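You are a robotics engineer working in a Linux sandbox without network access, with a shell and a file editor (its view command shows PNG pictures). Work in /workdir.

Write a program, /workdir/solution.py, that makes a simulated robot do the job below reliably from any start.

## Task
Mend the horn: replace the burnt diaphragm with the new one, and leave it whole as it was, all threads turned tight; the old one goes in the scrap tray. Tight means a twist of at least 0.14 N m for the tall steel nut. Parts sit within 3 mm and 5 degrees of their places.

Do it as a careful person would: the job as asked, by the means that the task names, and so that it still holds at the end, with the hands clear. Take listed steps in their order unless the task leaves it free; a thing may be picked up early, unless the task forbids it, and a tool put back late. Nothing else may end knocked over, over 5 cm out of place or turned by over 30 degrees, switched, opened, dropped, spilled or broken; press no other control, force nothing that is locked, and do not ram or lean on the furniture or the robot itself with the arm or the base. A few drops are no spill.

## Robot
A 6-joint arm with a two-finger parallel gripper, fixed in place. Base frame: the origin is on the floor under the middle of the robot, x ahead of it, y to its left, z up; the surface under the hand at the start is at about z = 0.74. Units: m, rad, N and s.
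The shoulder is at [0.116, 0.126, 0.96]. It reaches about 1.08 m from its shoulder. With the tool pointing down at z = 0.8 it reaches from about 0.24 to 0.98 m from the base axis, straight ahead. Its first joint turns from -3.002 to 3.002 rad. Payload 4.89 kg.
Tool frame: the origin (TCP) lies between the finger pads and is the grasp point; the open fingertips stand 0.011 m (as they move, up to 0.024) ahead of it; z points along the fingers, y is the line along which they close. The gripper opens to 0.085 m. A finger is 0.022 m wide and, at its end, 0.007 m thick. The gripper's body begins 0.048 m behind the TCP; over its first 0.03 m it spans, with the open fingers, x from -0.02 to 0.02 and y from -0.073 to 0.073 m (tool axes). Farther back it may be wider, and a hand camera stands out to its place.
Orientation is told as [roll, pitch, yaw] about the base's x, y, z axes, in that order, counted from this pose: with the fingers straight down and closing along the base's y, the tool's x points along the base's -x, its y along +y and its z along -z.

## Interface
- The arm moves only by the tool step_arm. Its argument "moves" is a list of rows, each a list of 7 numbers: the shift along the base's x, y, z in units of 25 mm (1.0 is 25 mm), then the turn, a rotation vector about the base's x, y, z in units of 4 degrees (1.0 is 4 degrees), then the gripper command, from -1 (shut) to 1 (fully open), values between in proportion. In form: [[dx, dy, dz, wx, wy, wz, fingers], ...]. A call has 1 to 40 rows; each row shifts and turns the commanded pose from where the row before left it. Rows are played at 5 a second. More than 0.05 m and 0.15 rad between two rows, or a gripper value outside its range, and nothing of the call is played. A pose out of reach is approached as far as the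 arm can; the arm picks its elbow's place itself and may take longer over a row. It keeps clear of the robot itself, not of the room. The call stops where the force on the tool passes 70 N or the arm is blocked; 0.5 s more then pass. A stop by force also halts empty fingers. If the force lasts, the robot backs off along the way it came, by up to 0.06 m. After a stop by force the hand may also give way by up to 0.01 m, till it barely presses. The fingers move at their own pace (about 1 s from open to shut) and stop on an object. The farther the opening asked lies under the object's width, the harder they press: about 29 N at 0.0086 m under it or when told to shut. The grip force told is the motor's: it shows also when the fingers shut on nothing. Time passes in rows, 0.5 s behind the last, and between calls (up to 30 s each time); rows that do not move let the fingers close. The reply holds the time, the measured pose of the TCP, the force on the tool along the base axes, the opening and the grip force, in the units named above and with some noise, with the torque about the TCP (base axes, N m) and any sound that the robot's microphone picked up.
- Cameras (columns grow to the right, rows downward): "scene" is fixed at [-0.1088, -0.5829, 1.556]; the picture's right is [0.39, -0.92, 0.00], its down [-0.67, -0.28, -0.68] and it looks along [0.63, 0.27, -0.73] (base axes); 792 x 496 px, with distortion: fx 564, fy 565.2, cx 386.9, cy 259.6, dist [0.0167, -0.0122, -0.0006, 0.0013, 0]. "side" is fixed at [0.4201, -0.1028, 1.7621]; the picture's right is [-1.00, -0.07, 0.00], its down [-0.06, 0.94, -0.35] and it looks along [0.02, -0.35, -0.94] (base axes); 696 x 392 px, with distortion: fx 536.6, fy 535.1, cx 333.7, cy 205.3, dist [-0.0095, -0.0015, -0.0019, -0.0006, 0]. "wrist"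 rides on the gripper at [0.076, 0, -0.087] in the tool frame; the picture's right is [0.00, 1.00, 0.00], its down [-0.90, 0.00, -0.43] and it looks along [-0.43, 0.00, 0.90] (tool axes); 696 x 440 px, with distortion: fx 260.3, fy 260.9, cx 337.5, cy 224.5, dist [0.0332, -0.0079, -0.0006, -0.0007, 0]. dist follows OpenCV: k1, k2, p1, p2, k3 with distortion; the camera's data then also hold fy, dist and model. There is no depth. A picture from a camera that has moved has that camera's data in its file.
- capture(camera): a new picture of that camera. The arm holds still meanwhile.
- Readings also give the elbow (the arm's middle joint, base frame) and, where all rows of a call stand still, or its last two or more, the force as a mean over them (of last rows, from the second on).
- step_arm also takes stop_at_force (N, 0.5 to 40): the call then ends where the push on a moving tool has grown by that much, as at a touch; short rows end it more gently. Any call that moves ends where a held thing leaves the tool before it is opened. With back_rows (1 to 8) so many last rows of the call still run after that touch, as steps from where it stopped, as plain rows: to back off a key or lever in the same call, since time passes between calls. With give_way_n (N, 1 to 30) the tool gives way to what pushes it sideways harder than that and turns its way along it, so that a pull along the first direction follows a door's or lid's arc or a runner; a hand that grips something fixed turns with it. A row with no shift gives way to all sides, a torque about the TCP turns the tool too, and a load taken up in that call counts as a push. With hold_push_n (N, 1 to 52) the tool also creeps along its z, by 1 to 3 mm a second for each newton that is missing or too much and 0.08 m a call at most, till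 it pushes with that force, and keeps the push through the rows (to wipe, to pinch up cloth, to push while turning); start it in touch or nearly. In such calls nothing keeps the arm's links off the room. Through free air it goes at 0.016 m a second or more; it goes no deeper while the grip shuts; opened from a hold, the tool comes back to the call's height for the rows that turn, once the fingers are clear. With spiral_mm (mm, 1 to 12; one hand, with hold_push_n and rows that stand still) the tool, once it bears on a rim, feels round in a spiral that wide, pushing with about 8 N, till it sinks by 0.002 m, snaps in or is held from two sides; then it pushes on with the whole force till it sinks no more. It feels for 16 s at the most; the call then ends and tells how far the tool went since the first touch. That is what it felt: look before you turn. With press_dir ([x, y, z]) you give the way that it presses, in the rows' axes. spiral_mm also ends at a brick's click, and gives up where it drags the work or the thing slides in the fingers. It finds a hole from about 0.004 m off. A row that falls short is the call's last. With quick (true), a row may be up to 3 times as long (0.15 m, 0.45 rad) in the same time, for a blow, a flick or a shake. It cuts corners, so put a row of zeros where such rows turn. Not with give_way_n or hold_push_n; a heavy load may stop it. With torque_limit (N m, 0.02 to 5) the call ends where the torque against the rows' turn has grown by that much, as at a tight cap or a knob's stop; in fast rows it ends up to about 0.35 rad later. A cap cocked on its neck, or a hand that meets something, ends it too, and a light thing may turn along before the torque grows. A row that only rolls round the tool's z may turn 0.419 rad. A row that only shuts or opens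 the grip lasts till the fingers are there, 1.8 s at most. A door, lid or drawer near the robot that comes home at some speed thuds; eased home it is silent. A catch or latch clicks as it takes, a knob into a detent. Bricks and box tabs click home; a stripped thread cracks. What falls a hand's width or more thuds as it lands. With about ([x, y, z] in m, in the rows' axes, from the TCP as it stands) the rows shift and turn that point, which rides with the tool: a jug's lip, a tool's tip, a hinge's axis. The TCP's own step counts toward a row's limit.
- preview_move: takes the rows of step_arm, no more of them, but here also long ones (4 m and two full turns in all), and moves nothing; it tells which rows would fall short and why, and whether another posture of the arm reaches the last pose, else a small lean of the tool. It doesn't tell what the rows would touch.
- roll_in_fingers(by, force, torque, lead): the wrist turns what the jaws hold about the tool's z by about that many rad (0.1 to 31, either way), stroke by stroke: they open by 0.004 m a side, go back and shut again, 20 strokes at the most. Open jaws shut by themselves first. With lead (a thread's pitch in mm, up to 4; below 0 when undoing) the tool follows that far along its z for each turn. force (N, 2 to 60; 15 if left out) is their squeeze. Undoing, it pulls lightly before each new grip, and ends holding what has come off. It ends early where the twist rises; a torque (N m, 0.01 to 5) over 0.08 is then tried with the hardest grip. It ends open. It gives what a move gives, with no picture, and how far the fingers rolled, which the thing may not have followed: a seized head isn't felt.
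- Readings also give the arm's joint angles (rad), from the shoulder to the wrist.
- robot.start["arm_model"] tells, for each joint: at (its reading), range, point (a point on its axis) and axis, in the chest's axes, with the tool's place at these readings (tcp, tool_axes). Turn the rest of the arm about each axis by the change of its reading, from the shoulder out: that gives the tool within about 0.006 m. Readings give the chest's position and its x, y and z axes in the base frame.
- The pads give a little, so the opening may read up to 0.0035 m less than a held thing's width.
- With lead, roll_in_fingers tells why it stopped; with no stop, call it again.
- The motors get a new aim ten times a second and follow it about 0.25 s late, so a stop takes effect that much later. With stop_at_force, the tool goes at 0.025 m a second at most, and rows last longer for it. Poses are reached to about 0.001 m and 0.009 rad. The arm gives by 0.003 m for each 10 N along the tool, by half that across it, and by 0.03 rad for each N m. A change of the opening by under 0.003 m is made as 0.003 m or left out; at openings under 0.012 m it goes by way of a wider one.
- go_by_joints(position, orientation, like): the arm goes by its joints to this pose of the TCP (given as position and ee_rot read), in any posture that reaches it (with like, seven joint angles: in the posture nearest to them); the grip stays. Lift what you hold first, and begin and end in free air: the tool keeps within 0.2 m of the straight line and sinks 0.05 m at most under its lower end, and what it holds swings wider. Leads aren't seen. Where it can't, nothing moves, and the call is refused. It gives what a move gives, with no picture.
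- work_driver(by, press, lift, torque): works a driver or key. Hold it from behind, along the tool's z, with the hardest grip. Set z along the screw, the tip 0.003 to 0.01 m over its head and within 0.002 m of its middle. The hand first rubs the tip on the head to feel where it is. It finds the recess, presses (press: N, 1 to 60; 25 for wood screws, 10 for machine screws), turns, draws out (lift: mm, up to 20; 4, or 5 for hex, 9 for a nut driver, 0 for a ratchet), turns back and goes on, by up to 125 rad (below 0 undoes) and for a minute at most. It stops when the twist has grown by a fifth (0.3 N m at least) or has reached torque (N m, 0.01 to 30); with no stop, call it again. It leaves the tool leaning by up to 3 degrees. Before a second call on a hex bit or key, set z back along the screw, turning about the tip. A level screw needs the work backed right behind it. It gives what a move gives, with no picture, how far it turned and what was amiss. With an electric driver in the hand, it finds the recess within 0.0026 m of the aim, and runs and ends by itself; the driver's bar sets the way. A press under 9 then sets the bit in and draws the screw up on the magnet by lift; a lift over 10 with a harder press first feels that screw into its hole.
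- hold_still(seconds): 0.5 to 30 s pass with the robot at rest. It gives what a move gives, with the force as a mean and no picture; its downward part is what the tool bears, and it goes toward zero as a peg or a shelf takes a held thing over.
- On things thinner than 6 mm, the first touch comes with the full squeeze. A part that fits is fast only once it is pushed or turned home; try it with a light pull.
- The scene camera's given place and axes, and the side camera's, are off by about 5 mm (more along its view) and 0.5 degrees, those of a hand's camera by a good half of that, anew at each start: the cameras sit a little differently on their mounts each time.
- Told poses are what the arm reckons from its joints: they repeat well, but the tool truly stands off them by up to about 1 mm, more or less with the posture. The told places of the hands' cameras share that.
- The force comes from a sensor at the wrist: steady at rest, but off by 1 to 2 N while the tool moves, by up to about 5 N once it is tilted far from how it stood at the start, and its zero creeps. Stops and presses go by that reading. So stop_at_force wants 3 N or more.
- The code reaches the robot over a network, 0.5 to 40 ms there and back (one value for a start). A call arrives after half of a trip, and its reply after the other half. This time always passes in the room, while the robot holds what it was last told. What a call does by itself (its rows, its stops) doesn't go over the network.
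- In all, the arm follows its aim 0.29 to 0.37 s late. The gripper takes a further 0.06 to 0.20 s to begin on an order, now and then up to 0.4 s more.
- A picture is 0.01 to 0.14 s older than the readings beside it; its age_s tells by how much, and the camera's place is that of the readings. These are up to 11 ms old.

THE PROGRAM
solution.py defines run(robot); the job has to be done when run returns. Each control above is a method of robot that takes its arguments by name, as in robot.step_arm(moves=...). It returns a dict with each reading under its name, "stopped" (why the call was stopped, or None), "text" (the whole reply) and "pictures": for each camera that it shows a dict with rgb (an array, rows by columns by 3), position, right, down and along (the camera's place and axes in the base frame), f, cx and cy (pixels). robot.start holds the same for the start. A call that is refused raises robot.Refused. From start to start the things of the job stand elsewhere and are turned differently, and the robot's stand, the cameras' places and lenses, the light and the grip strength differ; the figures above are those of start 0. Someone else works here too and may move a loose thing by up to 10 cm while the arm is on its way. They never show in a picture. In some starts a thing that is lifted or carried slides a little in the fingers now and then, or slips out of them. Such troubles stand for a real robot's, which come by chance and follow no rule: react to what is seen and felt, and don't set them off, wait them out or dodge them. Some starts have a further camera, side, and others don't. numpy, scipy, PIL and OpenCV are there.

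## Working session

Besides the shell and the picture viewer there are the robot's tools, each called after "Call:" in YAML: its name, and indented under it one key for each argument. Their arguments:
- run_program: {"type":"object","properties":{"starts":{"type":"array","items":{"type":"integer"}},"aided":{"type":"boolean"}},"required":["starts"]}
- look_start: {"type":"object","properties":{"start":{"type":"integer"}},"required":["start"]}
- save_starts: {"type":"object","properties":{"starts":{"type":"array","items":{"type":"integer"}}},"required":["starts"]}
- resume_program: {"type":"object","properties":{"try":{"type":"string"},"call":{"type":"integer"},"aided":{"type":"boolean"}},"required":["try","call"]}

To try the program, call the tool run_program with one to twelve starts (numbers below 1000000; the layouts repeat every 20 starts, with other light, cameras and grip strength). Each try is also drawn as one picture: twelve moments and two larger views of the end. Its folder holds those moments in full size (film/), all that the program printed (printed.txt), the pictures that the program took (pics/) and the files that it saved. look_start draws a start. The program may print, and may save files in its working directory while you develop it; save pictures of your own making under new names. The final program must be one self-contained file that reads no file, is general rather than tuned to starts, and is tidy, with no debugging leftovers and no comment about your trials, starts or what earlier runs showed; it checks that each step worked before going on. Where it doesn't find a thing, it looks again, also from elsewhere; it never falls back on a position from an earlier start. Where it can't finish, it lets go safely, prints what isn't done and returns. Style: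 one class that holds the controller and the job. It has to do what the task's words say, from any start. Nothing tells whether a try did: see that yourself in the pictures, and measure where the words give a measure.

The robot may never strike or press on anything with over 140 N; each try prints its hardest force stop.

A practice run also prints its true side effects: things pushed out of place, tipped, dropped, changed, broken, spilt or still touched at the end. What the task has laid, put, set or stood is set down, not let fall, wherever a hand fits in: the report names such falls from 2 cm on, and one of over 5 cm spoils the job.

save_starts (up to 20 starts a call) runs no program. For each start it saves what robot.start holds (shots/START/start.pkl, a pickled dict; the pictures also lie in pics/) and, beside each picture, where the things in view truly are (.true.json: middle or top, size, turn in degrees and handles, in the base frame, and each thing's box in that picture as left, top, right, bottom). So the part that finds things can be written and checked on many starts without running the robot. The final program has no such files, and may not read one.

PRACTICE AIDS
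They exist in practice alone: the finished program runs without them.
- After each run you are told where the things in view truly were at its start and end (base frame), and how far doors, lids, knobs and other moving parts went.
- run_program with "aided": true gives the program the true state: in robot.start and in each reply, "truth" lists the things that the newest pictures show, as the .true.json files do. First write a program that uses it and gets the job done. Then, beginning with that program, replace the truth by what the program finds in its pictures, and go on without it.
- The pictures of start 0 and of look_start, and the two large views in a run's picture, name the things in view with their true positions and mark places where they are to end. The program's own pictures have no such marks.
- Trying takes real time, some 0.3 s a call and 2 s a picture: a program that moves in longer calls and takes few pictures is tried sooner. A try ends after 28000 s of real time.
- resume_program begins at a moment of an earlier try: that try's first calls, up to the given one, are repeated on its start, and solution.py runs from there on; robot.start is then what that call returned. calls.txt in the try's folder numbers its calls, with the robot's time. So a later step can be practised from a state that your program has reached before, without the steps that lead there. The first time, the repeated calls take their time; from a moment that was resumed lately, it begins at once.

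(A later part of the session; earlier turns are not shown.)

View /workdir/dev/m0.png

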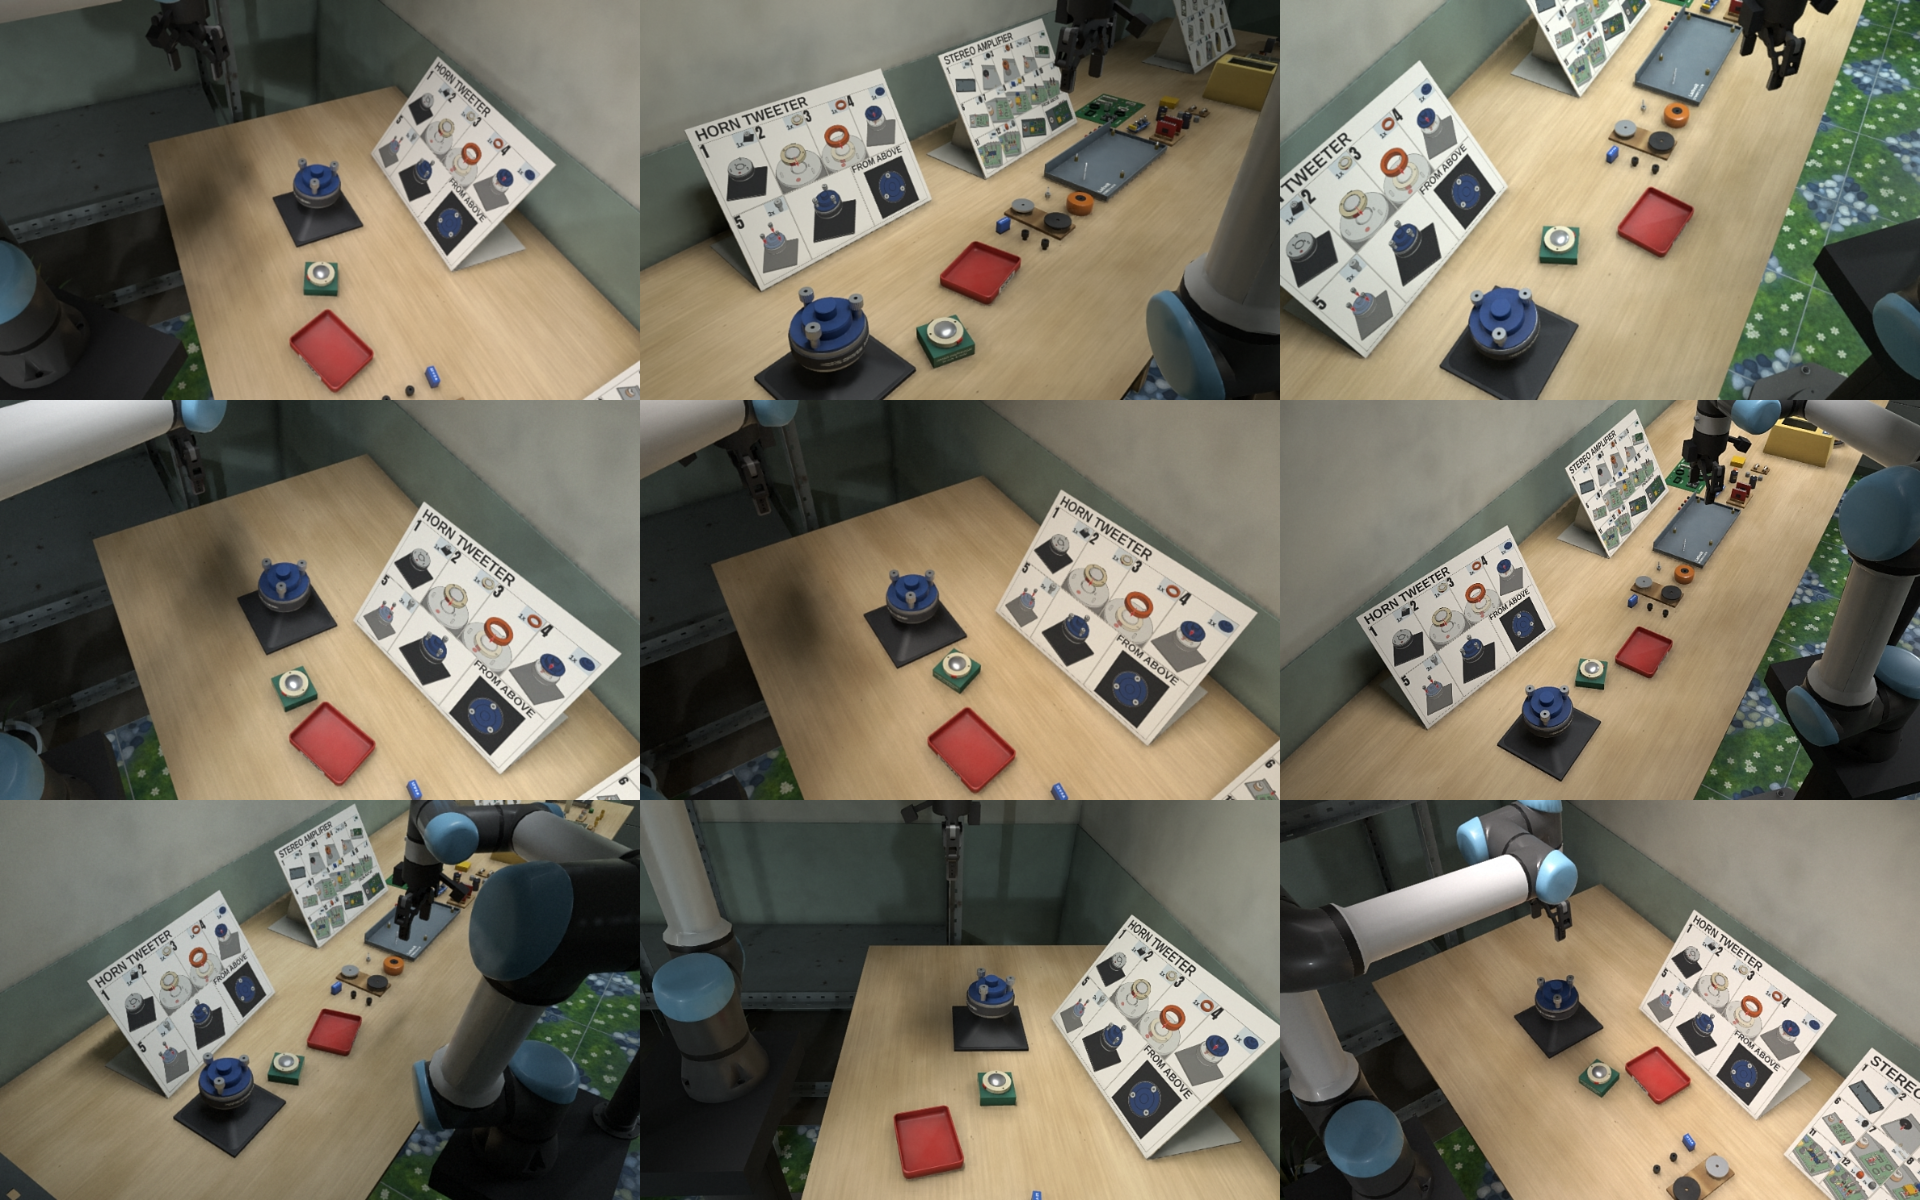

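View /workdir/dev/m9.png

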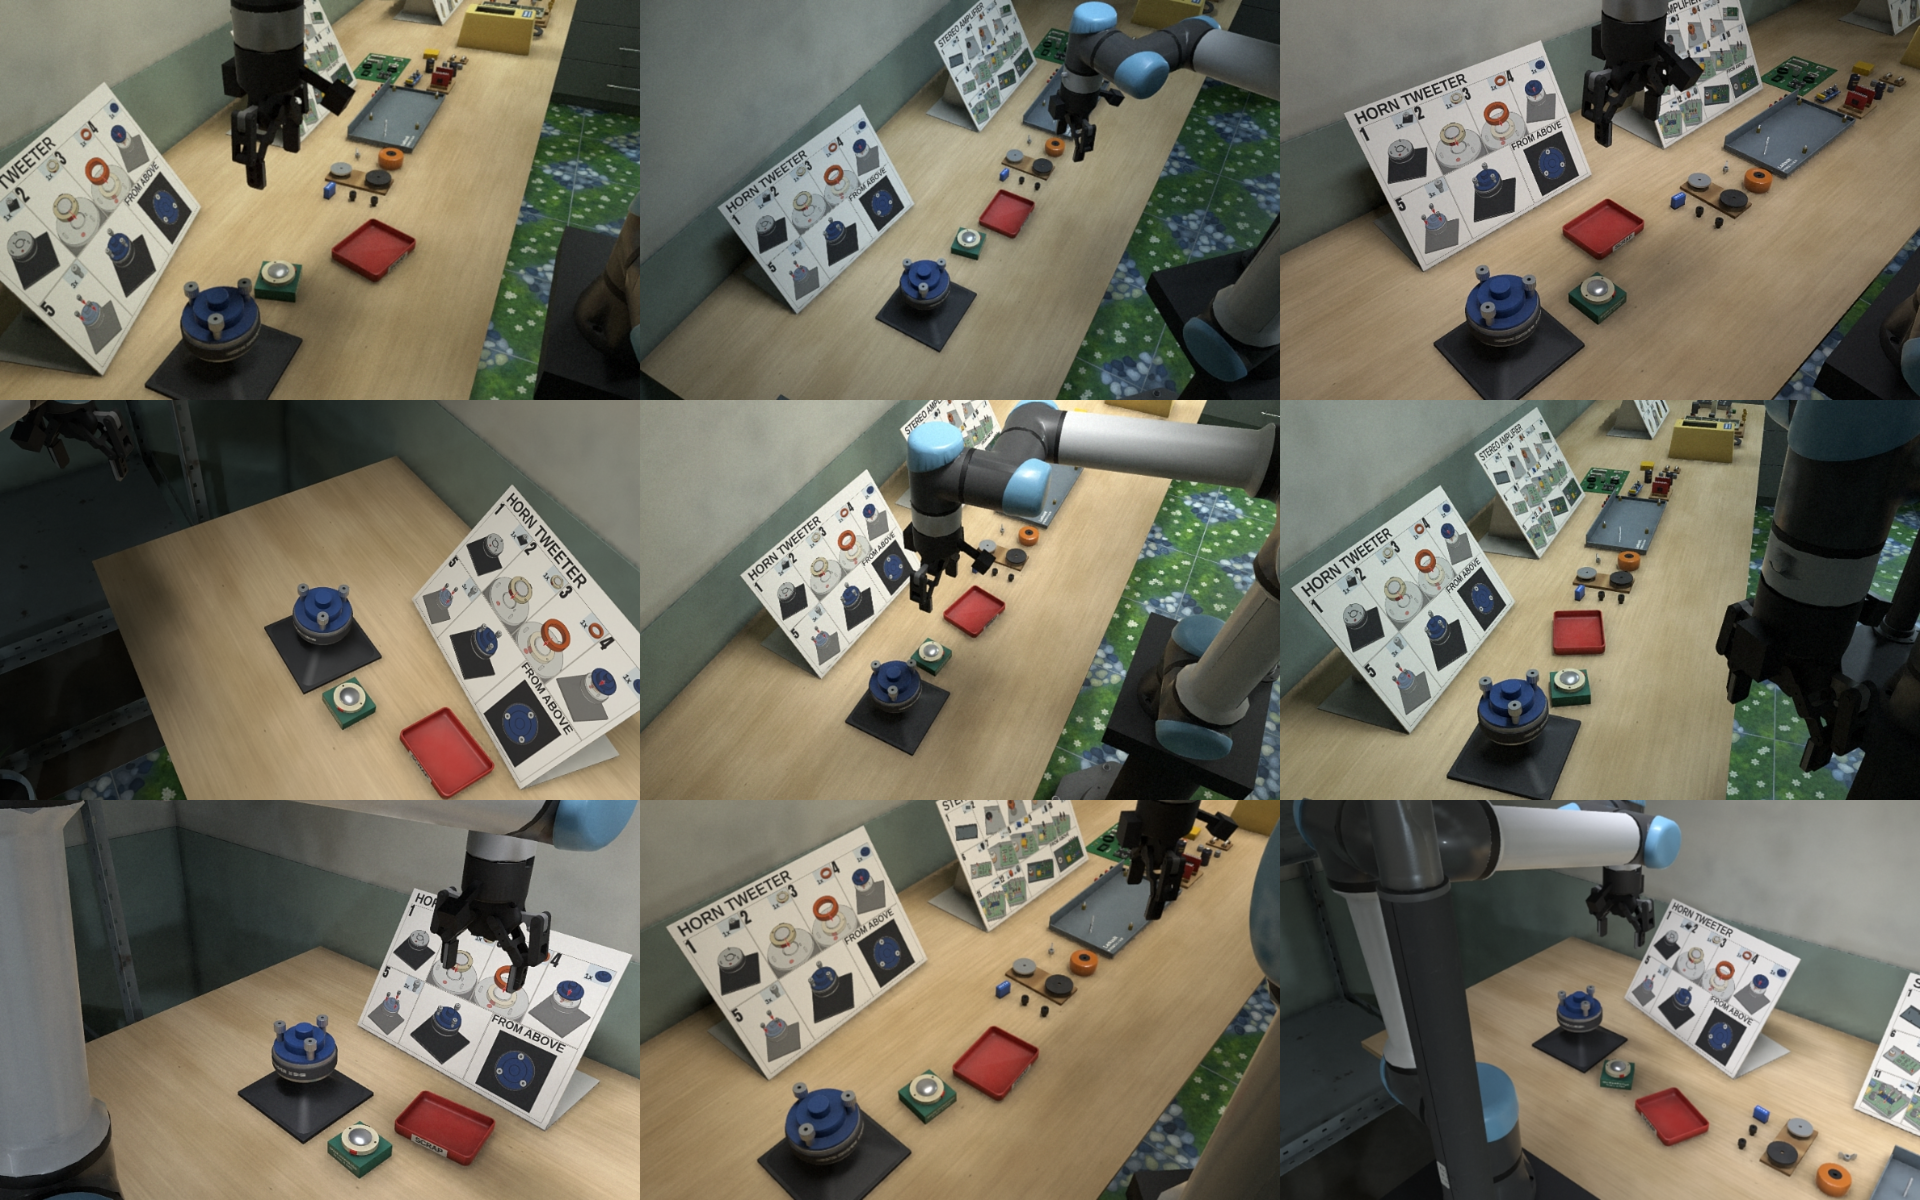

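```bash
cd /workdir; cat > dev/base.py <<'E'
import numpy as np, cv2, pickle, json, time
from scipy.spatial.transform import Rotation as Rot
R0=np.diag([-1.,1.,-1.])
def rot_of(rpy): return Rot.from_euler('xyz',rpy).as_matrix()@R0
def down(yaw,pitch=0.): return Rot.from_euler('z',yaw).as_matrix()@Rot.from_euler('y',pitch).as_matrix()@R0
class B:
    def __init__(s,robot):
        s.r=robot; s.last=robot.start; s.p=np.array(robot.start['position']); s.R=rot_of(robot.start['ee_rot']); s.g=1. ; s.n=0
    def note(s,o,tag=''):
        s.last=o
        print(tag,'t',o['time_s'],'p',o['position'],'r',o['ee_rot'],'F',o['force'],'T',o['wrist_torque'],'w',o['grip_width'],'gf',o['grip_force'],'stop',o['stopped'])
        extra=[l for l in o['text'].split('\n') if l.split(':')[0] not in ('time_s','position','ee_rot','force','wrist_torque','grip_width','grip_force','elbow','chest position','chest axes')]
        print('     ',extra, list(o.get('pictures',{})))
        return o
    def sync(s):
        s.p=np.array(s.last['position']); s.R=rot_of(s.last['ee_rot'])
    def move(s,p=None,R=None,g=None,step=0.04,astep=0.14,tail=0,**kw):
        p=s.p if p is None else np.array(p,float); R=s.R if R is None else R
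        if g is not None: s.g=g
        d=p-s.p; w=Rot.from_matrix(R@s.R.T).as_rotvec()
        n=max(1,int(np.ceil(max(np.linalg.norm(d)/step,np.linalg.norm(w)/astep))))
        row=list(d/n/0.025)+list(w/n/np.radians(4))+[s.g]
        rows=[[float(x) for x in row]]*n+[[0]*6+[float(s.g)]]*tail
        while rows:
            o=s.r.step_arm(moves=rows[:40],**kw); rows=rows[40:]
            s.note(o,'move')
            if o['stopped']: s.sync(); return o
        s.p=p; s.R=R
        return o
    def grip(s,w):
        return s.move(g=float(np.clip(w/0.085*2-1,-1,1)))
    def cap(s,name=None,cam='wrist'):
        o=s.r.capture(camera=cam); s.last=o
        if name:
            pickle.dump(o,open(name+'.pkl','wb'))
        return o['pictures'][cam]
E
cat dev/base.py > solution.py; cat >> solution.py <<'E'
def run(robot):
    b=B(robot)
    # leaflet
    L=np.array([0.879,0.176,0.873]); yaw=np.radians(14)
    ax=np.array([np.cos(yaw),np.sin(yaw),0]); ay=np.array([-np.sin(yaw),np.cos(yaw),0])
    for k,(dy,dz) in enumerate([(0.1,0.0),(0.0,0.0),(-0.1,0.0)]):
        R=down(yaw,-0.4)
        b.move(L-ax*0.10+ay*dy+[0,0,0.13],R); b.cap(f'leaf{k}')
    H=np.array([0.584,0.26,0.883])
    b.move(H+[0,0,0.15],down(0))
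    b.move(H+[0,0,0.05],down(0)); b.cap('horn0')
    b.move(H+[-0.07,0,0.02],down(0,-0.5)); b.cap('horn1')
    b.move(H+[-0.07,0,0.1],down(0))
    D=np.array([0.589,0.083,0.782])
    b.move(D+[0,0,0.2],down(0))
    b.move(D+[0,0,0.03],down(0)); b.cap('dia0')
    b.move(D+[-0.03,0,0.03],down(0,-0.5)); b.cap('dia1')
    b.move(D+[0,0,0.2],down(0))
E
```

```text
(no output)
```

Call:
run_program:
  starts: [9]
  aided: true

```text
start 9: the program ran to its end; ended at 18 s after 18 calls; force stops 0; side effects: none; picture: runs/002_start9/film.png
truly, at the start (base frame, m): new diaphragm middle [0.589, 0.083, 0.773], turned -49.0 degrees; blue rear cover middle [0.584, 0.26, 0.864], turned -90.0 degrees; tall steel nut middle [0.626, 0.26, 0.866], turned -90.0 degrees; tall steel nut middle [0.563, 0.296, 0.866], turned -90.0 degrees; tall steel nut middle [0.563, 0.224, 0.866], turned -90.0 degrees; scrap tray top [0.469, -0.066, 0.744], turned -107.0 degrees; horn body middle [0.584, 0.26, 0.799], turned -90.0 degrees; green spares carton middle [0.589, 0.083, 0.752], turned -74.0 degrees; scrap tray middle [0.469, -0.066, 0.751], turned -107.0 degrees; horn tweeter leaflet middle [0.879, 0.176, 0.873], turned -76.0 degrees
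truly, at the end (base frame, m): new diaphragm middle [0.589, 0.083, 0.773], turned -49.0 degrees; blue rear cover middle [0.584, 0.26, 0.864], turned -90.0 degrees; tall steel nut middle [0.626, 0.26, 0.866], turned -90.0 degrees; tall steel nut middle [0.563, 0.296, 0.866], turned -90.0 degrees; tall steel nut middle [0.563, 0.224, 0.866], turned -90.0 degrees; scrap tray top [0.469, -0.066, 0.744], turned -107.0 degrees; green spares carton middle [0.589, 0.083, 0.752], turned -74.0 degrees; horn body middle [0.584, 0.26, 0.799], turned -90.0 degrees; scrap tray middle [0.469, -0.066, 0.751], turned -107.0 degrees; horn tweeter leaflet middle [0.879, 0.176, 0.873], turned -76.0 degrees; blue relay middle [0.616, -0.202, 0.753], turned -98.0 degrees; black thumb nut middle [0.566, -0.208, 0.75], turned -90.0 degrees; black thumb nut middle [0.519, -0.208, 0.75], turned -90.0 degrees; clamp disc middle [0.622, -0.28, 0.762], turned -90.0 degrees; rubber pad middle [0.536, -0.28, 0.762], turned -90.0 degrees; disc rest middle [0.579, -0.28, 0.75], turned -90.0 degrees
.0, 1.55, 2.372, 1.473, -0.234]', "joints allow a turn about the tool's z of: [3.142, -2.793]"] []
move t 4.5 p [0.8073, 0.0547, 1.0037] r [0.0, -0.4, 0.244] F [-0.3, -0.3, 0.4] T [0.04, 0.0, 0.0] w 0.0853 gf 0.1 stop None
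      ['joint angles: [-0.157, 0.457, 0.0, 1.508, 2.337, 1.417, -0.374]', "joints allow a turn about the tool's z of: [3.316, -2.618]"] []
move t 7.0 p [0.5843, 0.261, 1.0332] r [-0.003, -0.003, -0.002] F [1.2, -0.5, -0.7] T [0.08, 0.17, 0.0] w 0.0853 gf 0.0 stop None
      ['joint angles: [0.232, 0.215, 0.0, 1.614, 1.833, 1.574, 0.234]', "joints allow a turn about the tool's z of: [2.793, -3.142]"] []
move t 8.2 p [0.5836, 0.2605, 0.9325] r [-0.001, -0.002, -0.002] F [0.5, 0.1, -0.3] T [-0.01, 0.06, 0.02] w 0.0853 gf 0.1 stop None
      ['joint angles: [0.232, 0.304, 0.0, 1.777, 2.082, 1.573, 0.234]', "joints allow a turn about the tool's z of: [2.793, -3.142]"] []
move t 9.6 p [0.514, 0.2606, 0.9033] r [-0.002, -0.499, -0.002] F [-0.9, -0.5, 1.5] T [0.08, 0.02, 0.03] w 0.0853 gf 0.0 stop None
      ['joint angles: [0.339, 0.176, 0.0, 2.299, 2.95, 1.733, 0.302]', "joints allow a turn about the tool's z of: [2.618, -3.316]"] []
move t 11.1 p [0.5132, 0.2606, 0.9834] r [-0.002, 0.002, -0.002] F [0.7, -0.8, -0.5] T [0.12, 0.1, -0.01] w 0.0853 gf 0.1 stop None
      ['joint angles: [0.262, 0.11, 0.0, 1.873, 1.981, 1.571, 0.264]', "joints allow a turn about the tool's z of: [2.793, -3.316]"] []
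move t 12.8 p [0.589, 0.0837, 0.9822] r [0.0, 0.002, -0.002] F [0.3, 0.2, 0.0] T [-0.04, 0.05, 0.0] w 0.0853 gf 0.0 stop None
      ['joint angles: [-0.096, 0.141, 0.0, 1.84, 1.979, 1.571, -0.094]', "joints allow a turn about the tool's z of: [3.142, -2.967]"] []
move t 14.5 p [0.5893, 0.0838, 0.8124] r [-0.002, 0.002, -0.002] F [0.4, -0.5, -0.3] T [0.06, 0.05, 0.0] w 0.0853 gf 0.1 stop None
      ['joint angles: [-0.096, 0.396, 0.0, 2.037, 2.431, 1.573, -0.094]', "joints allow a turn about the tool's z of: [3.142, -2.967]"] []
move t 15.9 p [0.559, 0.084, 0.8123] r [0.0, -0.499, 0.0] F [-1.2, -0.9, 1.3] T [0.13, -0.05, 0.05] w 0.0853 gf 0.0 stop None
      ['joint angles: [-0.133, 0.398, 0.0, 2.443, 3.339, 1.508, -0.115]', "joints allow a turn about the tool's z of: [3.142, -2.793]"] []
move t 17.6 p [0.589, 0.0839, 0.9826] r [-0.002, -0.005, 0.0] F [0.5, -0.4, -1.0] T [0.06, 0.07, 0.01] w 0.0853 gf 0.0 stop None
      ['joint angles: [-0.096, 0.138, 0.0, 1.845, 1.988, 1.573, -0.094]', "joints allow a turn about the tool's z of: [3.142, -2.967]"] []
```

```bash
cd /workdir; ls -R runs | head -60; cat runs/002_start9/calls.txt; head -20 runs/002_start9/printed.txt
```

```text
runs:
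002_start9

runs/002_start9:
calls.txt
dia0.pkl
dia1.pkl
film
film.png
horn0.pkl
horn1.pkl
leaf0.pkl
leaf1.pkl
leaf2.pkl
pics
printed.txt
solution.py

runs/002_start9/film:
00_0s.png
01_0s.png
02_7s.png
03_7s.png
04_7s.png
05_7s.png
06_13s.png
07_13s.png
08_13s.png
09_13s.png
10_18s.png
11_18s.png

runs/002_start9/pics:
000_scene.json
000_scene.png
000_side.json
000_side.png
000_wrist.json
000_wrist.png
002_wrist.json
002_wrist.png
004_wrist.json
004_wrist.png
006_wrist.json
006_wrist.png
010_wrist.json
010_wrist.png
012_wrist.json
012_wrist.png
017_wrist.json
017_wrist.png
019_wrist.json
019_wrist.png
1 2.1 s step_arm
2 2.1 s capture
3 3.3 s step_arm
4 3.3 s capture
5 4.5 s step_arm
6 4.6 s capture
7 7.0 s step_arm
8 8.2 s step_arm
9 8.2 s capture
10 9.6 s step_arm
11 9.6 s capture
12 11.1 s step_arm
13 12.8 s step_arm
14 14.5 s step_arm
15 14.5 s capture
16 15.9 s step_arm
17 15.9 s capture
18 17.6 s step_arm
move t 2.1 p [0.7584, 0.249, 1.0031] r [-0.002, -0.398, 0.244] F [-0.9, -0.4, 0.1] T [0.04, -0.11, 0.01] w 0.0853 gf 0.0 stop None
      ['joint angles: [0.15, 0.443, 0.0, 1.536, 2.375, 1.536, -0.087]', "joints allow a turn about the tool's z of: [3.142, -2.967]"] []
move t 3.3 p [0.7824, 0.1519, 1.0036] r [0.0, -0.4, 0.244] F [-0.5, -0.2, -0.1] T [0.05, -0.05, -0.01] w 0.0853 gf 0.0 stop None
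      ['joint angles: [-0.007, 0.433, 0.0, 1.55, 2.372, 1.473, -0.234]', "joints allow a turn about the tool's z of: [3.142, -2.793]"] []
move t 4.5 p [0.8073, 0.0547, 1.0037] r [0.0, -0.4, 0.244] F [-0.3, -0.3, 0.4] T [0.04, 0.0, 0.0] w 0.0853 gf 0.1 stop None
      ['joint angles: [-0.157, 0.457, 0.0, 1.508, 2.337, 1.417, -0.374]', "joints allow a turn about the tool's z of: [3.316, -2.618]"] []
move t 7.0 p [0.5843, 0.261, 1.0332] r [-0.003, -0.003, -0.002] F [1.2, -0.5, -0.7] T [0.08, 0.17, 0.0] w 0.0853 gf 0.0 stop None
      ['joint angles: [0.232, 0.215, 0.0, 1.614, 1.833, 1.574, 0.234]', "joints allow a turn about the tool's z of: [2.793, -3.142]"] []
move t 8.2 p [0.5836, 0.2605, 0.9325] r [-0.001, -0.002, -0.002] F [0.5, 0.1, -0.3] T [-0.01, 0.06, 0.02] w 0.0853 gf 0.1 stop None
      ['joint angles: [0.232, 0.304, 0.0, 1.777, 2.082, 1.573, 0.234]', "joints allow a turn about the tool's z of: [2.793, -3.142]"] []
move t 9.6 p [0.514, 0.2606, 0.9033] r [-0.002, -0.499, -0.002] F [-0.9, -0.5, 1.5] T [0.08, 0.02, 0.03] w 0.0853 gf 0.0 stop None
      ['joint angles: [0.339, 0.176, 0.0, 2.299, 2.95, 1.733, 0.302]', "joints allow a turn about the tool's z of: [2.618, -3.316]"] []
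move t 11.1 p [0.5132, 0.2606, 0.9834] r [-0.002, 0.002, -0.002] F [0.7, -0.8, -0.5] T [0.12, 0.1, -0.01] w 0.0853 gf 0.1 stop None
      ['joint angles: [0.262, 0.11, 0.0, 1.873, 1.981, 1.571, 0.264]', "joints allow a turn about the tool's z of: [2.793, -3.316]"] []
move t 12.8 p [0.589, 0.0837, 0.9822] r [0.0, 0.002, -0.002] F [0.3, 0.2, 0.0] T [-0.04, 0.05, 0.0] w 0.0853 gf 0.0 stop None
      ['joint angles: [-0.096, 0.141, 0.0, 1.84, 1.979, 1.571, -0.094]', "joints allow a turn about the tool's z of: [3.142, -2.967]"] []
move t 14.5 p [0.5893, 0.0838, 0.8124] r [-0.002, 0.002, -0.002] F [0.4, -0.5, -0.3] T [0.06, 0.05, 0.0] w 0.0853 gf 0.1 stop None
      ['joint angles: [-0.096, 0.396, 0.0, 2.037, 2.431, 1.573, -0.094]', "joints allow a turn about the tool's z of: [3.142, -2.967]"] []
move t 15.9 p [0.559, 0.084, 0.8123] r [0.0, -0.499, 0.0] F [-1.2, -0.9, 1.3] T [0.13, -0.05, 0.05] w 0.0853 gf 0.0 stop None
      ['joint angles: [-0.133, 0.398, 0.0, 2.443, 3.339, 1.508, -0.115]', "joints allow a turn about the tool's z of: [3.142, -2.793]"] []
```

```bash
cd /workdir; cat > dev/mont.py <<'E'
import sys,cv2,numpy as np,pickle
# usage: mont.py out cols scale [crop x0,y0,x1,y1|-] files...
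out,cols,sc,crop=sys.argv[1],int(sys.argv[2]),float(sys.argv[3]),sys.argv[4]
ims=[]
for f in sys.argv[5:]:
    if f.endswith('.pkl'):
        o=pickle.load(open(f,'rb')); o=o.get('pictures',{'w':o}); im=list(o.values())[0]['rgb'][:,:,::-1].copy()
    else: im=cv2.imread(f)
    if crop!='-':
        x0,y0,x1,y1=map(int,crop.split(',')); im=im[y0:y1,x0:x1]
    im=cv2.resize(im,None,fx=sc,fy=sc,interpolation=cv2.INTER_CUBIC if sc>1 else cv2.INTER_AREA)
    cv2.putText(im,f.split('/')[-1],(5,15),0,0.5,(0,255,255),1); ims.append(im)
h=max(i.shape[0] for i in ims); w=max(i.shape[1] for i in ims)
ims=[cv2.copyMakeBorder(i,0,h-i.shape[0],0,w-i.shape[1],0) for i in ims]
while len(ims)%cols: ims.append(np.zeros_like(ims[0]))
cv2.imwrite(out,np.vstack([np.hstack(ims[i:i+cols]) for i in range(0,len(ims),cols)]))
E
R=runs/002_start9; python3 dev/mont.py dev/a.png 1 2.2 - $R/leaf1.pkl;  python3 dev/mont.py dev/b.png 2 1.4 - $R/horn0.pkl $R/horn1.pkl $R/dia0.pkl $R/dia1.pkl
```

```text
(no output)
```

View /workdir/dev/a.png

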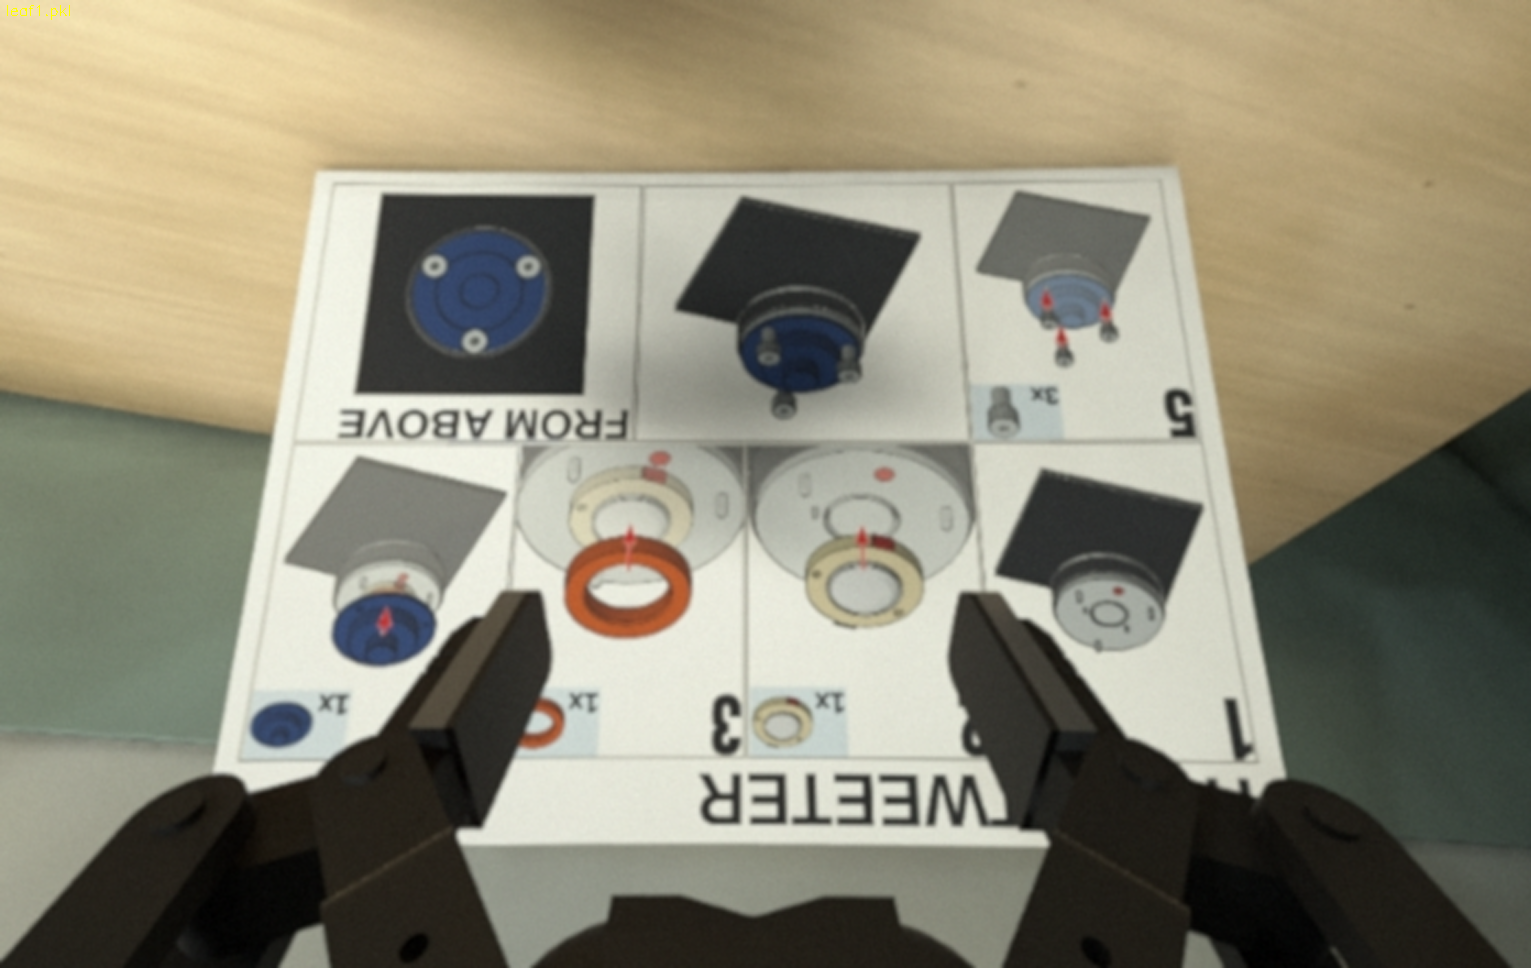

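View /workdir/dev/b.png

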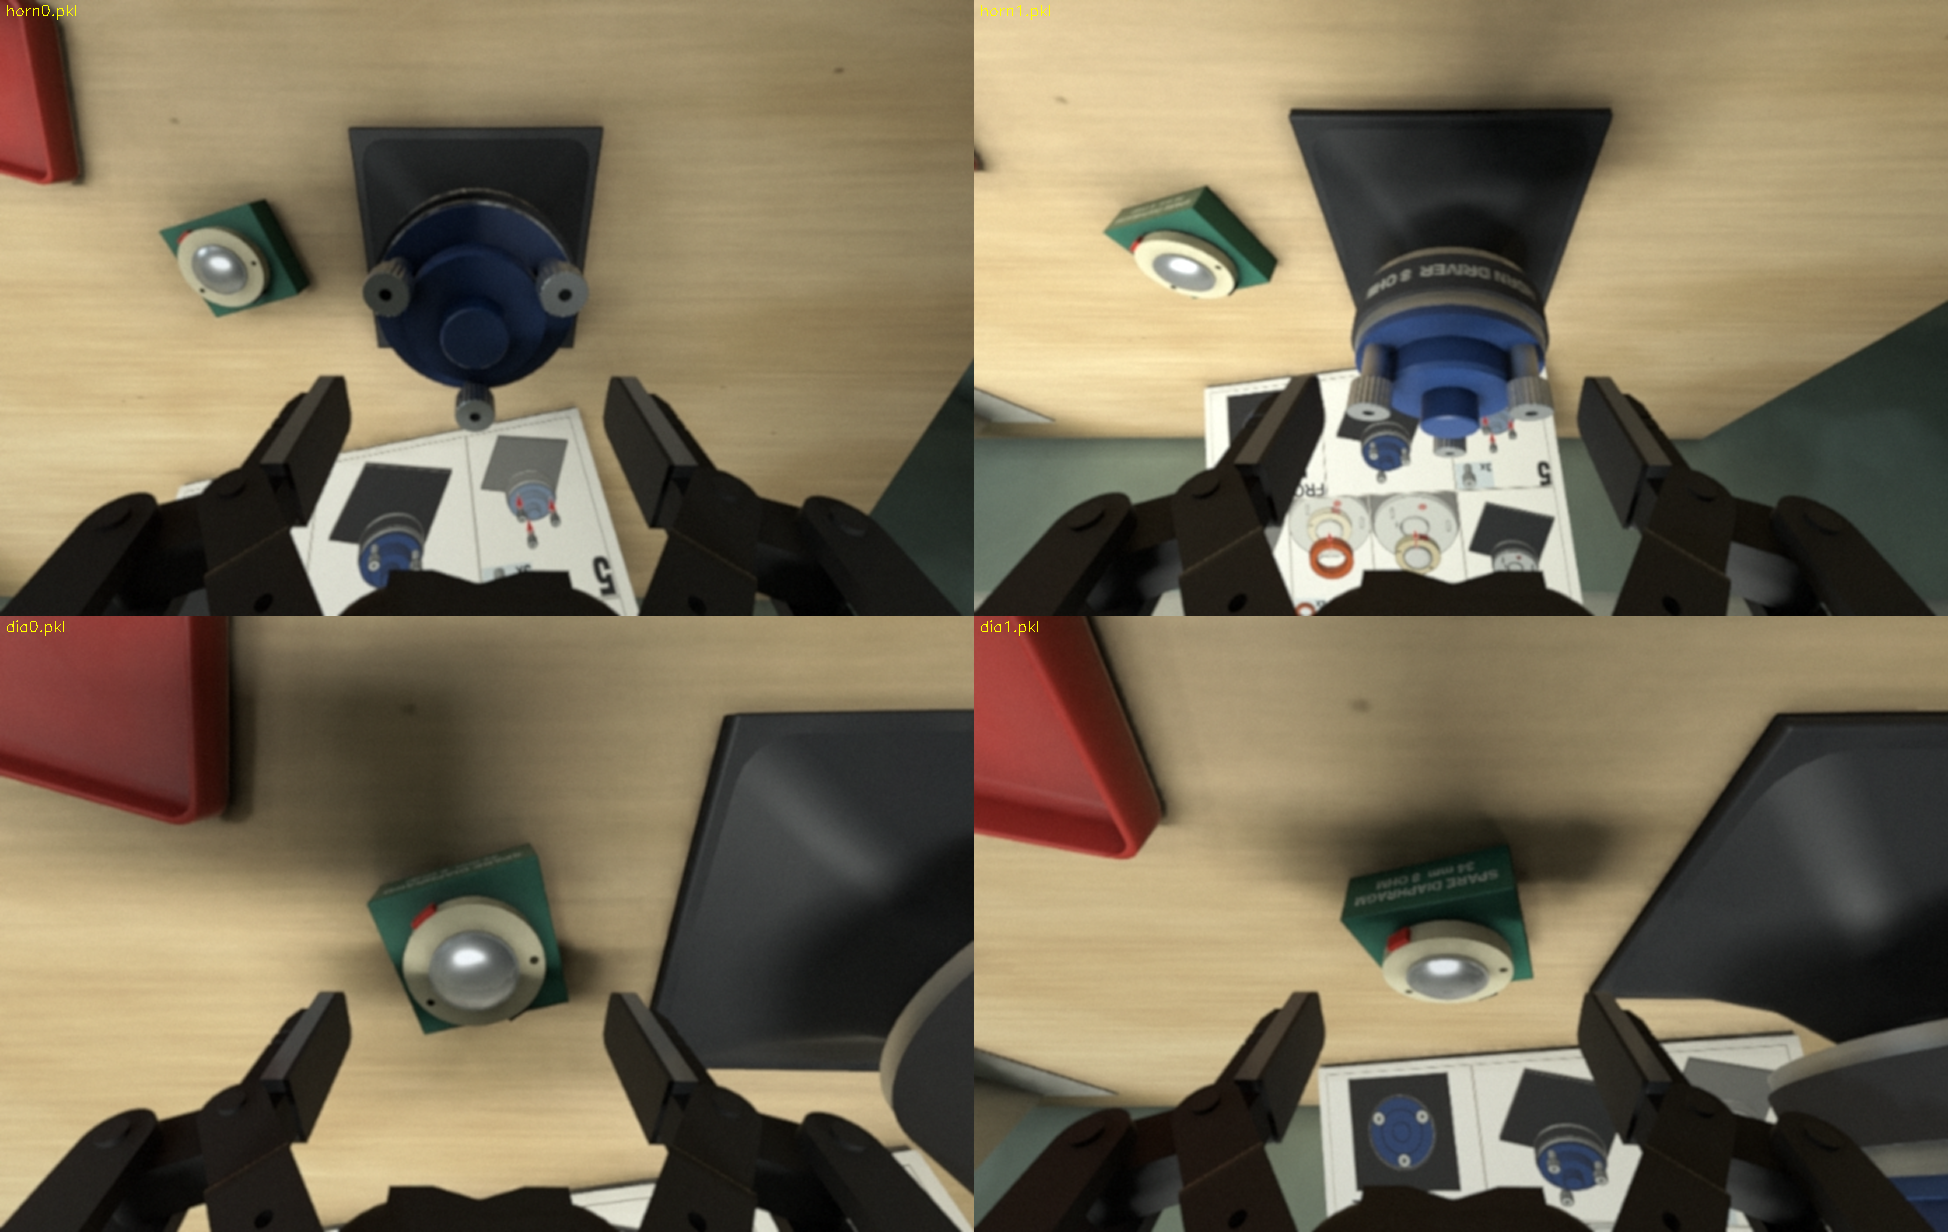

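```bash
cd /workdir; cat dev/base.py > solution.py; cat >> solution.py <<'E'
def run(robot):
    b=B(robot)
    H=np.array([0.584,0.26,0.883])
    N=[H+0.042*np.array([np.cos(a),np.sin(a),0]) for a in np.radians([0,120,240])]
    # fingertip reach against the bench
    P=np.array([0.45,0.40,0.80])
    b.move(P+[0,0,0.2],down(0))
    for w in (0.085,0.056,0.03,0.02):
        b.move(P-[0,0,0.02]); b.grip(w); b.move(tail=2)
        b.move(P-[0,0,0.06],step=0.002,stop_at_force=4)
        b.note(robot.hold_still(seconds=0.5),'touch %g'%w)
    b.move(P+[0,0,0.15])
    n=N[0]
    b.move(n+[0,0,0.05],down(0)); b.grip(0.032)
    b.move(n+[0,0,0.011],tail=2); b.cap('a0')
    o=b.note(robot.roll_in_fingers(by=-12,force=15,torque=0.5,lead=-1.0),'roll'); b.sync(); b.cap('a1')
    print(b.last.get('truth'))
    o=b.note(robot.roll_in_fingers(by=-31,force=15,torque=0.5,lead=-1.0),'roll'); b.sync(); b.cap('a2')
    print(b.last.get('truth'))
E
```

```text
(no output)
```

Call:
run_program:
  starts: [9]
  aided: true

```text
start 9: the program ran to its end; ended at 166 s after 30 calls; force stops 0; side effects: none; picture: runs/003_start9/film.png
truly, at the start (base frame, m): new diaphragm middle [0.589, 0.083, 0.773], turned -49.0 degrees; blue rear cover middle [0.584, 0.26, 0.864], turned -90.0 degrees; tall steel nut middle [0.626, 0.26, 0.866], turned -90.0 degrees; tall steel nut middle [0.563, 0.296, 0.866], turned -90.0 degrees; tall steel nut middle [0.563, 0.224, 0.866], turned -90.0 degrees; scrap tray top [0.469, -0.066, 0.744], turned -107.0 degrees; horn body middle [0.584, 0.26, 0.799], turned -90.0 degrees; green spares carton middle [0.589, 0.083, 0.752], turned -74.0 degrees; scrap tray middle [0.469, -0.066, 0.751], turned -107.0 degrees; horn tweeter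 leaflet middle [0.879, 0.176, 0.873], turned -76.0 degrees
truly, at the end (base frame, m): new diaphragm middle [0.589, 0.083, 0.773], turned -49.0 degrees; blue rear cover middle [0.584, 0.26, 0.864], turned -90.0 degrees; tall steel nut middle [0.626, 0.26, 0.87], turned 77.0 degrees; tall steel nut middle [0.563, 0.296, 0.866], turned -90.0 degrees; tall steel nut middle [0.563, 0.224, 0.866], turned -90.0 degrees; scrap tray top [0.469, -0.066, 0.744], turned -107.0 degrees; horn body middle [0.584, 0.26, 0.799], turned -90.0 degrees; green spares carton middle [0.589, 0.083, 0.752], turned -74.0 degrees; horn tweeter leaflet middle [0.879, 0.176, 0.873], turned -76.0 degrees; scrap tray middle [0.469, -0.066, 0.751], turned -107.0 degrees
{'name': 'tall steel nut', 'centre': [0.563, 0.224, 0.866], 'size': [0.02, 0.02, 0.033], 'yaw': -90.0, 'tilt': 0, 'foot_top_z': [0.85, 0.883]}, {'name': 'scrap tray', 'top': [0.469, -0.066, 0.744], 'size': [0.124, 0.099], 'yaw': -107.0}, {'name': 'horn body', 'centre': [0.584, 0.26, 0.799], 'size': [0.17, 0.17, 0.118], 'yaw': -90.0, 'tilt': 0, 'foot_top_z': [0.74, 0.858]}, {'name': 'green spares carton', 'centre': [0.589, 0.083, 0.752], 'size': [0.07, 0.07, 0.024], 'yaw': -74.0, 'tilt': 0, 'foot_top_z': [0.74, 0.764]}, {'name': 'horn tweeter leaflet', 'centre': [0.879, 0.176, 0.873], 'size': [0.42, 0.193, 0.265], 'yaw': -76.0, 'tilt': 0, 'foot_top_z': [0.74, 1.005]}, {'name': 'scrap tray', 'centre': [0.469, -0.066, 0.751], 'size': [0.13, 0.105, 0.022], 'yaw': -107.0, 'tilt': 0, 'foot_top_z': [0.74, 0.762]}]
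roll t 165.8 p [0.626, 0.2599, 0.8989] r [0.003, -0.004, 2.921] F [0.4, -0.6, -0.7] T [0.09, 0.04, 0.02] w 0.0309 gf 0.1 stop None
      ['mean force: [0.31, -0.65, -0.7]', 'joint angles: [0.215, 0.426, 0.0, 1.695, 2.117, 1.573, -2.707]', 'fingers rolled: -16.057', 'strokes: 6'] []
[{'name': 'new diaphragm', 'centre': [0.589, 0.083, 0.773], 'size': [0.056, 0.06, 0.018], 'yaw': -49.0, 'tilt': 0, 'foot_top_z': [0.764, 0.782]}, {'name': 'blue rear cover', 'centre': [0.584, 0.26, 0.864], 'size': [0.102, 0.102, 0.038], 'yaw': -90.0, 'tilt': 0, 'foot_top_z': [0.845, 0.883]}, {'name': 'tall steel nut', 'centre': [0.626, 0.26, 0.87], 'size': [0.02, 0.02, 0.033], 'yaw': 77.0, 'tilt': 0, 'foot_top_z': [0.854, 0.887]}, {'name': 'tall steel nut', 'centre': [0.563, 0.296, 0.866], 'size': [0.02, 0.02, 0.033], 'yaw': -90.0, 'tilt': 0, 'foot_top_z': [0.85, 0.883]}, {'name': 'tall steel nut', 'centre': [0.563, 0.224, 0.866], 'size': [0.02, 0.02, 0.033], 'yaw': -90.0, 'tilt': 0, 'foot_top_z': [0.85, 0.883]}, {'name': 'scrap tray', 'top': [0.469, -0.066, 0.744], 'size': [0.124, 0.099], 'yaw': -107.0}, {'name': 'horn body', 'centre': [0.584, 0.26, 0.799], 'size': [0.17, 0.17, 0.118], 'yaw': -90.0, 'tilt': 0, 'foot_top_z': [0.74, 0.858]}, {'name': 'green spares carton', 'centre': [0.589, 0.083, 0.752], 'size': [0.07, 0.07, 0.024], 'yaw': -74.0, 'tilt': 0, 'foot_top_z': [0.74, 0.764]}, {'name': 'horn tweeter leaflet', 'centre': [0.879, 0.176, 0.873], 'size': [0.42, 0.193, 0.265], 'yaw': -76.0, 'tilt': 0, 'foot_top_z': [0.74, 1.005]}, {'name': 'scrap tray', 'centre': [0.469, -0.066, 0.751], 'size': [0.13, 0.105, 0.022], 'yaw': -107.0, 'tilt': 0, 'foot_top_z': [0.74, 0.762]}]
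```

```bash
cd /workdir; R=runs/003_start9; grep -v "^\[{" $R/printed.txt | grep -A1 -E "touch|roll|stop [^N]"; tail -8 $R/calls.txt; python3 dev/mont.py dev/b.png 2 1.2 - $R/a0.pkl $R/a1.pkl $R/a2.pkl
```

```text
move t 10.2 p [0.4501, 0.4003, 0.7506] r [0.0, 0.0, 0.0] F [0.2, -0.5, 0.4] T [0.06, 0.03, 0.02] w 0.0853 gf 0.4 stop stopped in row 18: the force on the tool changed by as much as was asked; the commanded pose now lies on the row's line, as far along as the tool got
      ['joint angles: [0.557, 0.562, 0.0, 1.995, 2.557, 1.571, 0.555]', "joints allow a turn about the tool's z of: [2.443, -3.491]", "stopped in row 18: the force on the tool changed by as much as was asked; the commanded pose now lies on the row's line, as far along as the tool got"] []
touch 0.085 t 11.2 p [0.4501, 0.4003, 0.7506] r [0.0, 0.0, 0.0] F [0.3, -0.5, 0.0] T [0.07, 0.04, 0.02] w 0.0853 gf 0.2 stop None
      ['mean force: [0.31, -0.39, 0.16]', 'joint angles: [0.557, 0.562, 0.0, 1.995, 2.557, 1.571, 0.555]'] []
--
move t 17.6 p [0.4495, 0.3999, 0.7596] r [0.0, 0.0, 0.0] F [0.7, -0.2, 0.3] T [0.03, 0.07, 0.02] w 0.0565 gf 0.1 stop stopped in row 13: the force on the tool changed by as much as was asked; the commanded pose now lies on the row's line, as far along as the tool got
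      ['joint angles: [0.557, 0.541, 0.0, 1.995, 2.536, 1.571, 0.555]', "joints allow a turn about the tool's z of: [2.443, -3.491]", "stopped in row 13: the force on the tool changed by as much as was asked; the commanded pose now lies on the row's line, as far along as the tool got"] []
touch 0.056 t 18.6 p [0.4495, 0.3999, 0.7596] r [0.0, 0.0, 0.0] F [0.4, -0.4, 0.2] T [0.06, 0.06, 0.02] w 0.0565 gf 0.1 stop None
      ['mean force: [0.37, -0.21, 0.33]', 'joint angles: [0.557, 0.541, 0.0, 1.995, 2.538, 1.571, 0.555]'] []
--
move t 24.6 p [0.4507, 0.4004, 0.7634] r [0.0, 0.0, 0.0] F [0.0, -0.5, 0.1] T [0.08, 0.01, 0.01] w 0.0304 gf 0.0 stop stopped in row 11: the force on the tool changed by as much as was asked; the commanded pose now lies on the row's line, as far along as the tool got
      ['joint angles: [0.555, 0.536, 0.0, 1.991, 2.527, 1.571, 0.555]', "joints allow a turn about the tool's z of: [2.443, -3.491]", "stopped in row 11: the force on the tool changed by as much as was asked; the commanded pose now lies on the row's line, as far along as the tool got"] []
touch 0.03 t 25.6 p [0.4507, 0.4004, 0.7634] r [0.0, 0.0, 0.0] F [0.1, -0.5, -0.3] T [0.07, 0.0, 0.02] w 0.0304 gf 0.0 stop None
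      ['mean force: [0.25, -0.49, -0.04]', 'joint angles: [0.555, 0.536, 0.0, 1.991, 2.527, 1.571, 0.555]'] []
--
move t 31.5 p [0.4496, 0.3998, 0.764] r [0.0, 0.0, 0.0] F [0.3, -1.0, 0.6] T [0.13, 0.06, 0.02] w 0.0204 gf 0.0 stop stopped in row 10: the force on the tool changed by as much as was asked; the commanded pose now lies on the row's line, as far along as the tool got
      ['joint angles: [0.555, 0.532, 0.0, 1.995, 2.527, 1.571, 0.555]', "joints allow a turn about the tool's z of: [2.443, -3.491]", "stopped in row 10: the force on the tool changed by as much as was asked; the commanded pose now lies on the row's line, as far along as the tool got"] []
touch 0.02 t 32.5 p [0.4496, 0.3998, 0.764] r [0.0, 0.0, 0.0] F [0.4, -1.1, 0.2] T [0.14, 0.06, 0.02] w 0.0204 gf 0.1 stop None
      ['mean force: [0.3, -1.0, 0.29]', 'joint angles: [0.555, 0.532, 0.0, 1.995, 2.527, 1.571, 0.555]'] []
--
roll t 90.6 p [0.626, 0.2599, 0.8976] r [-0.005, -0.002, 2.578] F [0.2, -1.1, -0.4] T [0.16, 0.02, 0.01] w 0.03 gf 0.1 stop None
      ['mean force: [0.29, -1.05, -0.3]', 'joint angles: [0.211, 0.424, 0.0, 1.705, 2.133, 1.567, -2.365]', 'fingers rolled: -12.008', 'strokes: 5'] []
roll t 165.8 p [0.626, 0.2599, 0.8989] r [0.003, -0.004, 2.921] F [0.4, -0.6, -0.7] T [0.09, 0.04, 0.02] w 0.0309 gf 0.1 stop None
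      ['mean force: [0.31, -0.65, -0.7]', 'joint angles: [0.215, 0.426, 0.0, 1.695, 2.117, 1.573, -2.707]', 'fingers rolled: -16.057', 'strokes: 6'] []
23 35.9 s step_arm
24 37.2 s step_arm
25 38.4 s step_arm
26 38.4 s capture
27 90.6 s roll_in_fingers
28 90.6 s capture
29 165.8 s roll_in_fingers
30 165.8 s capture
```

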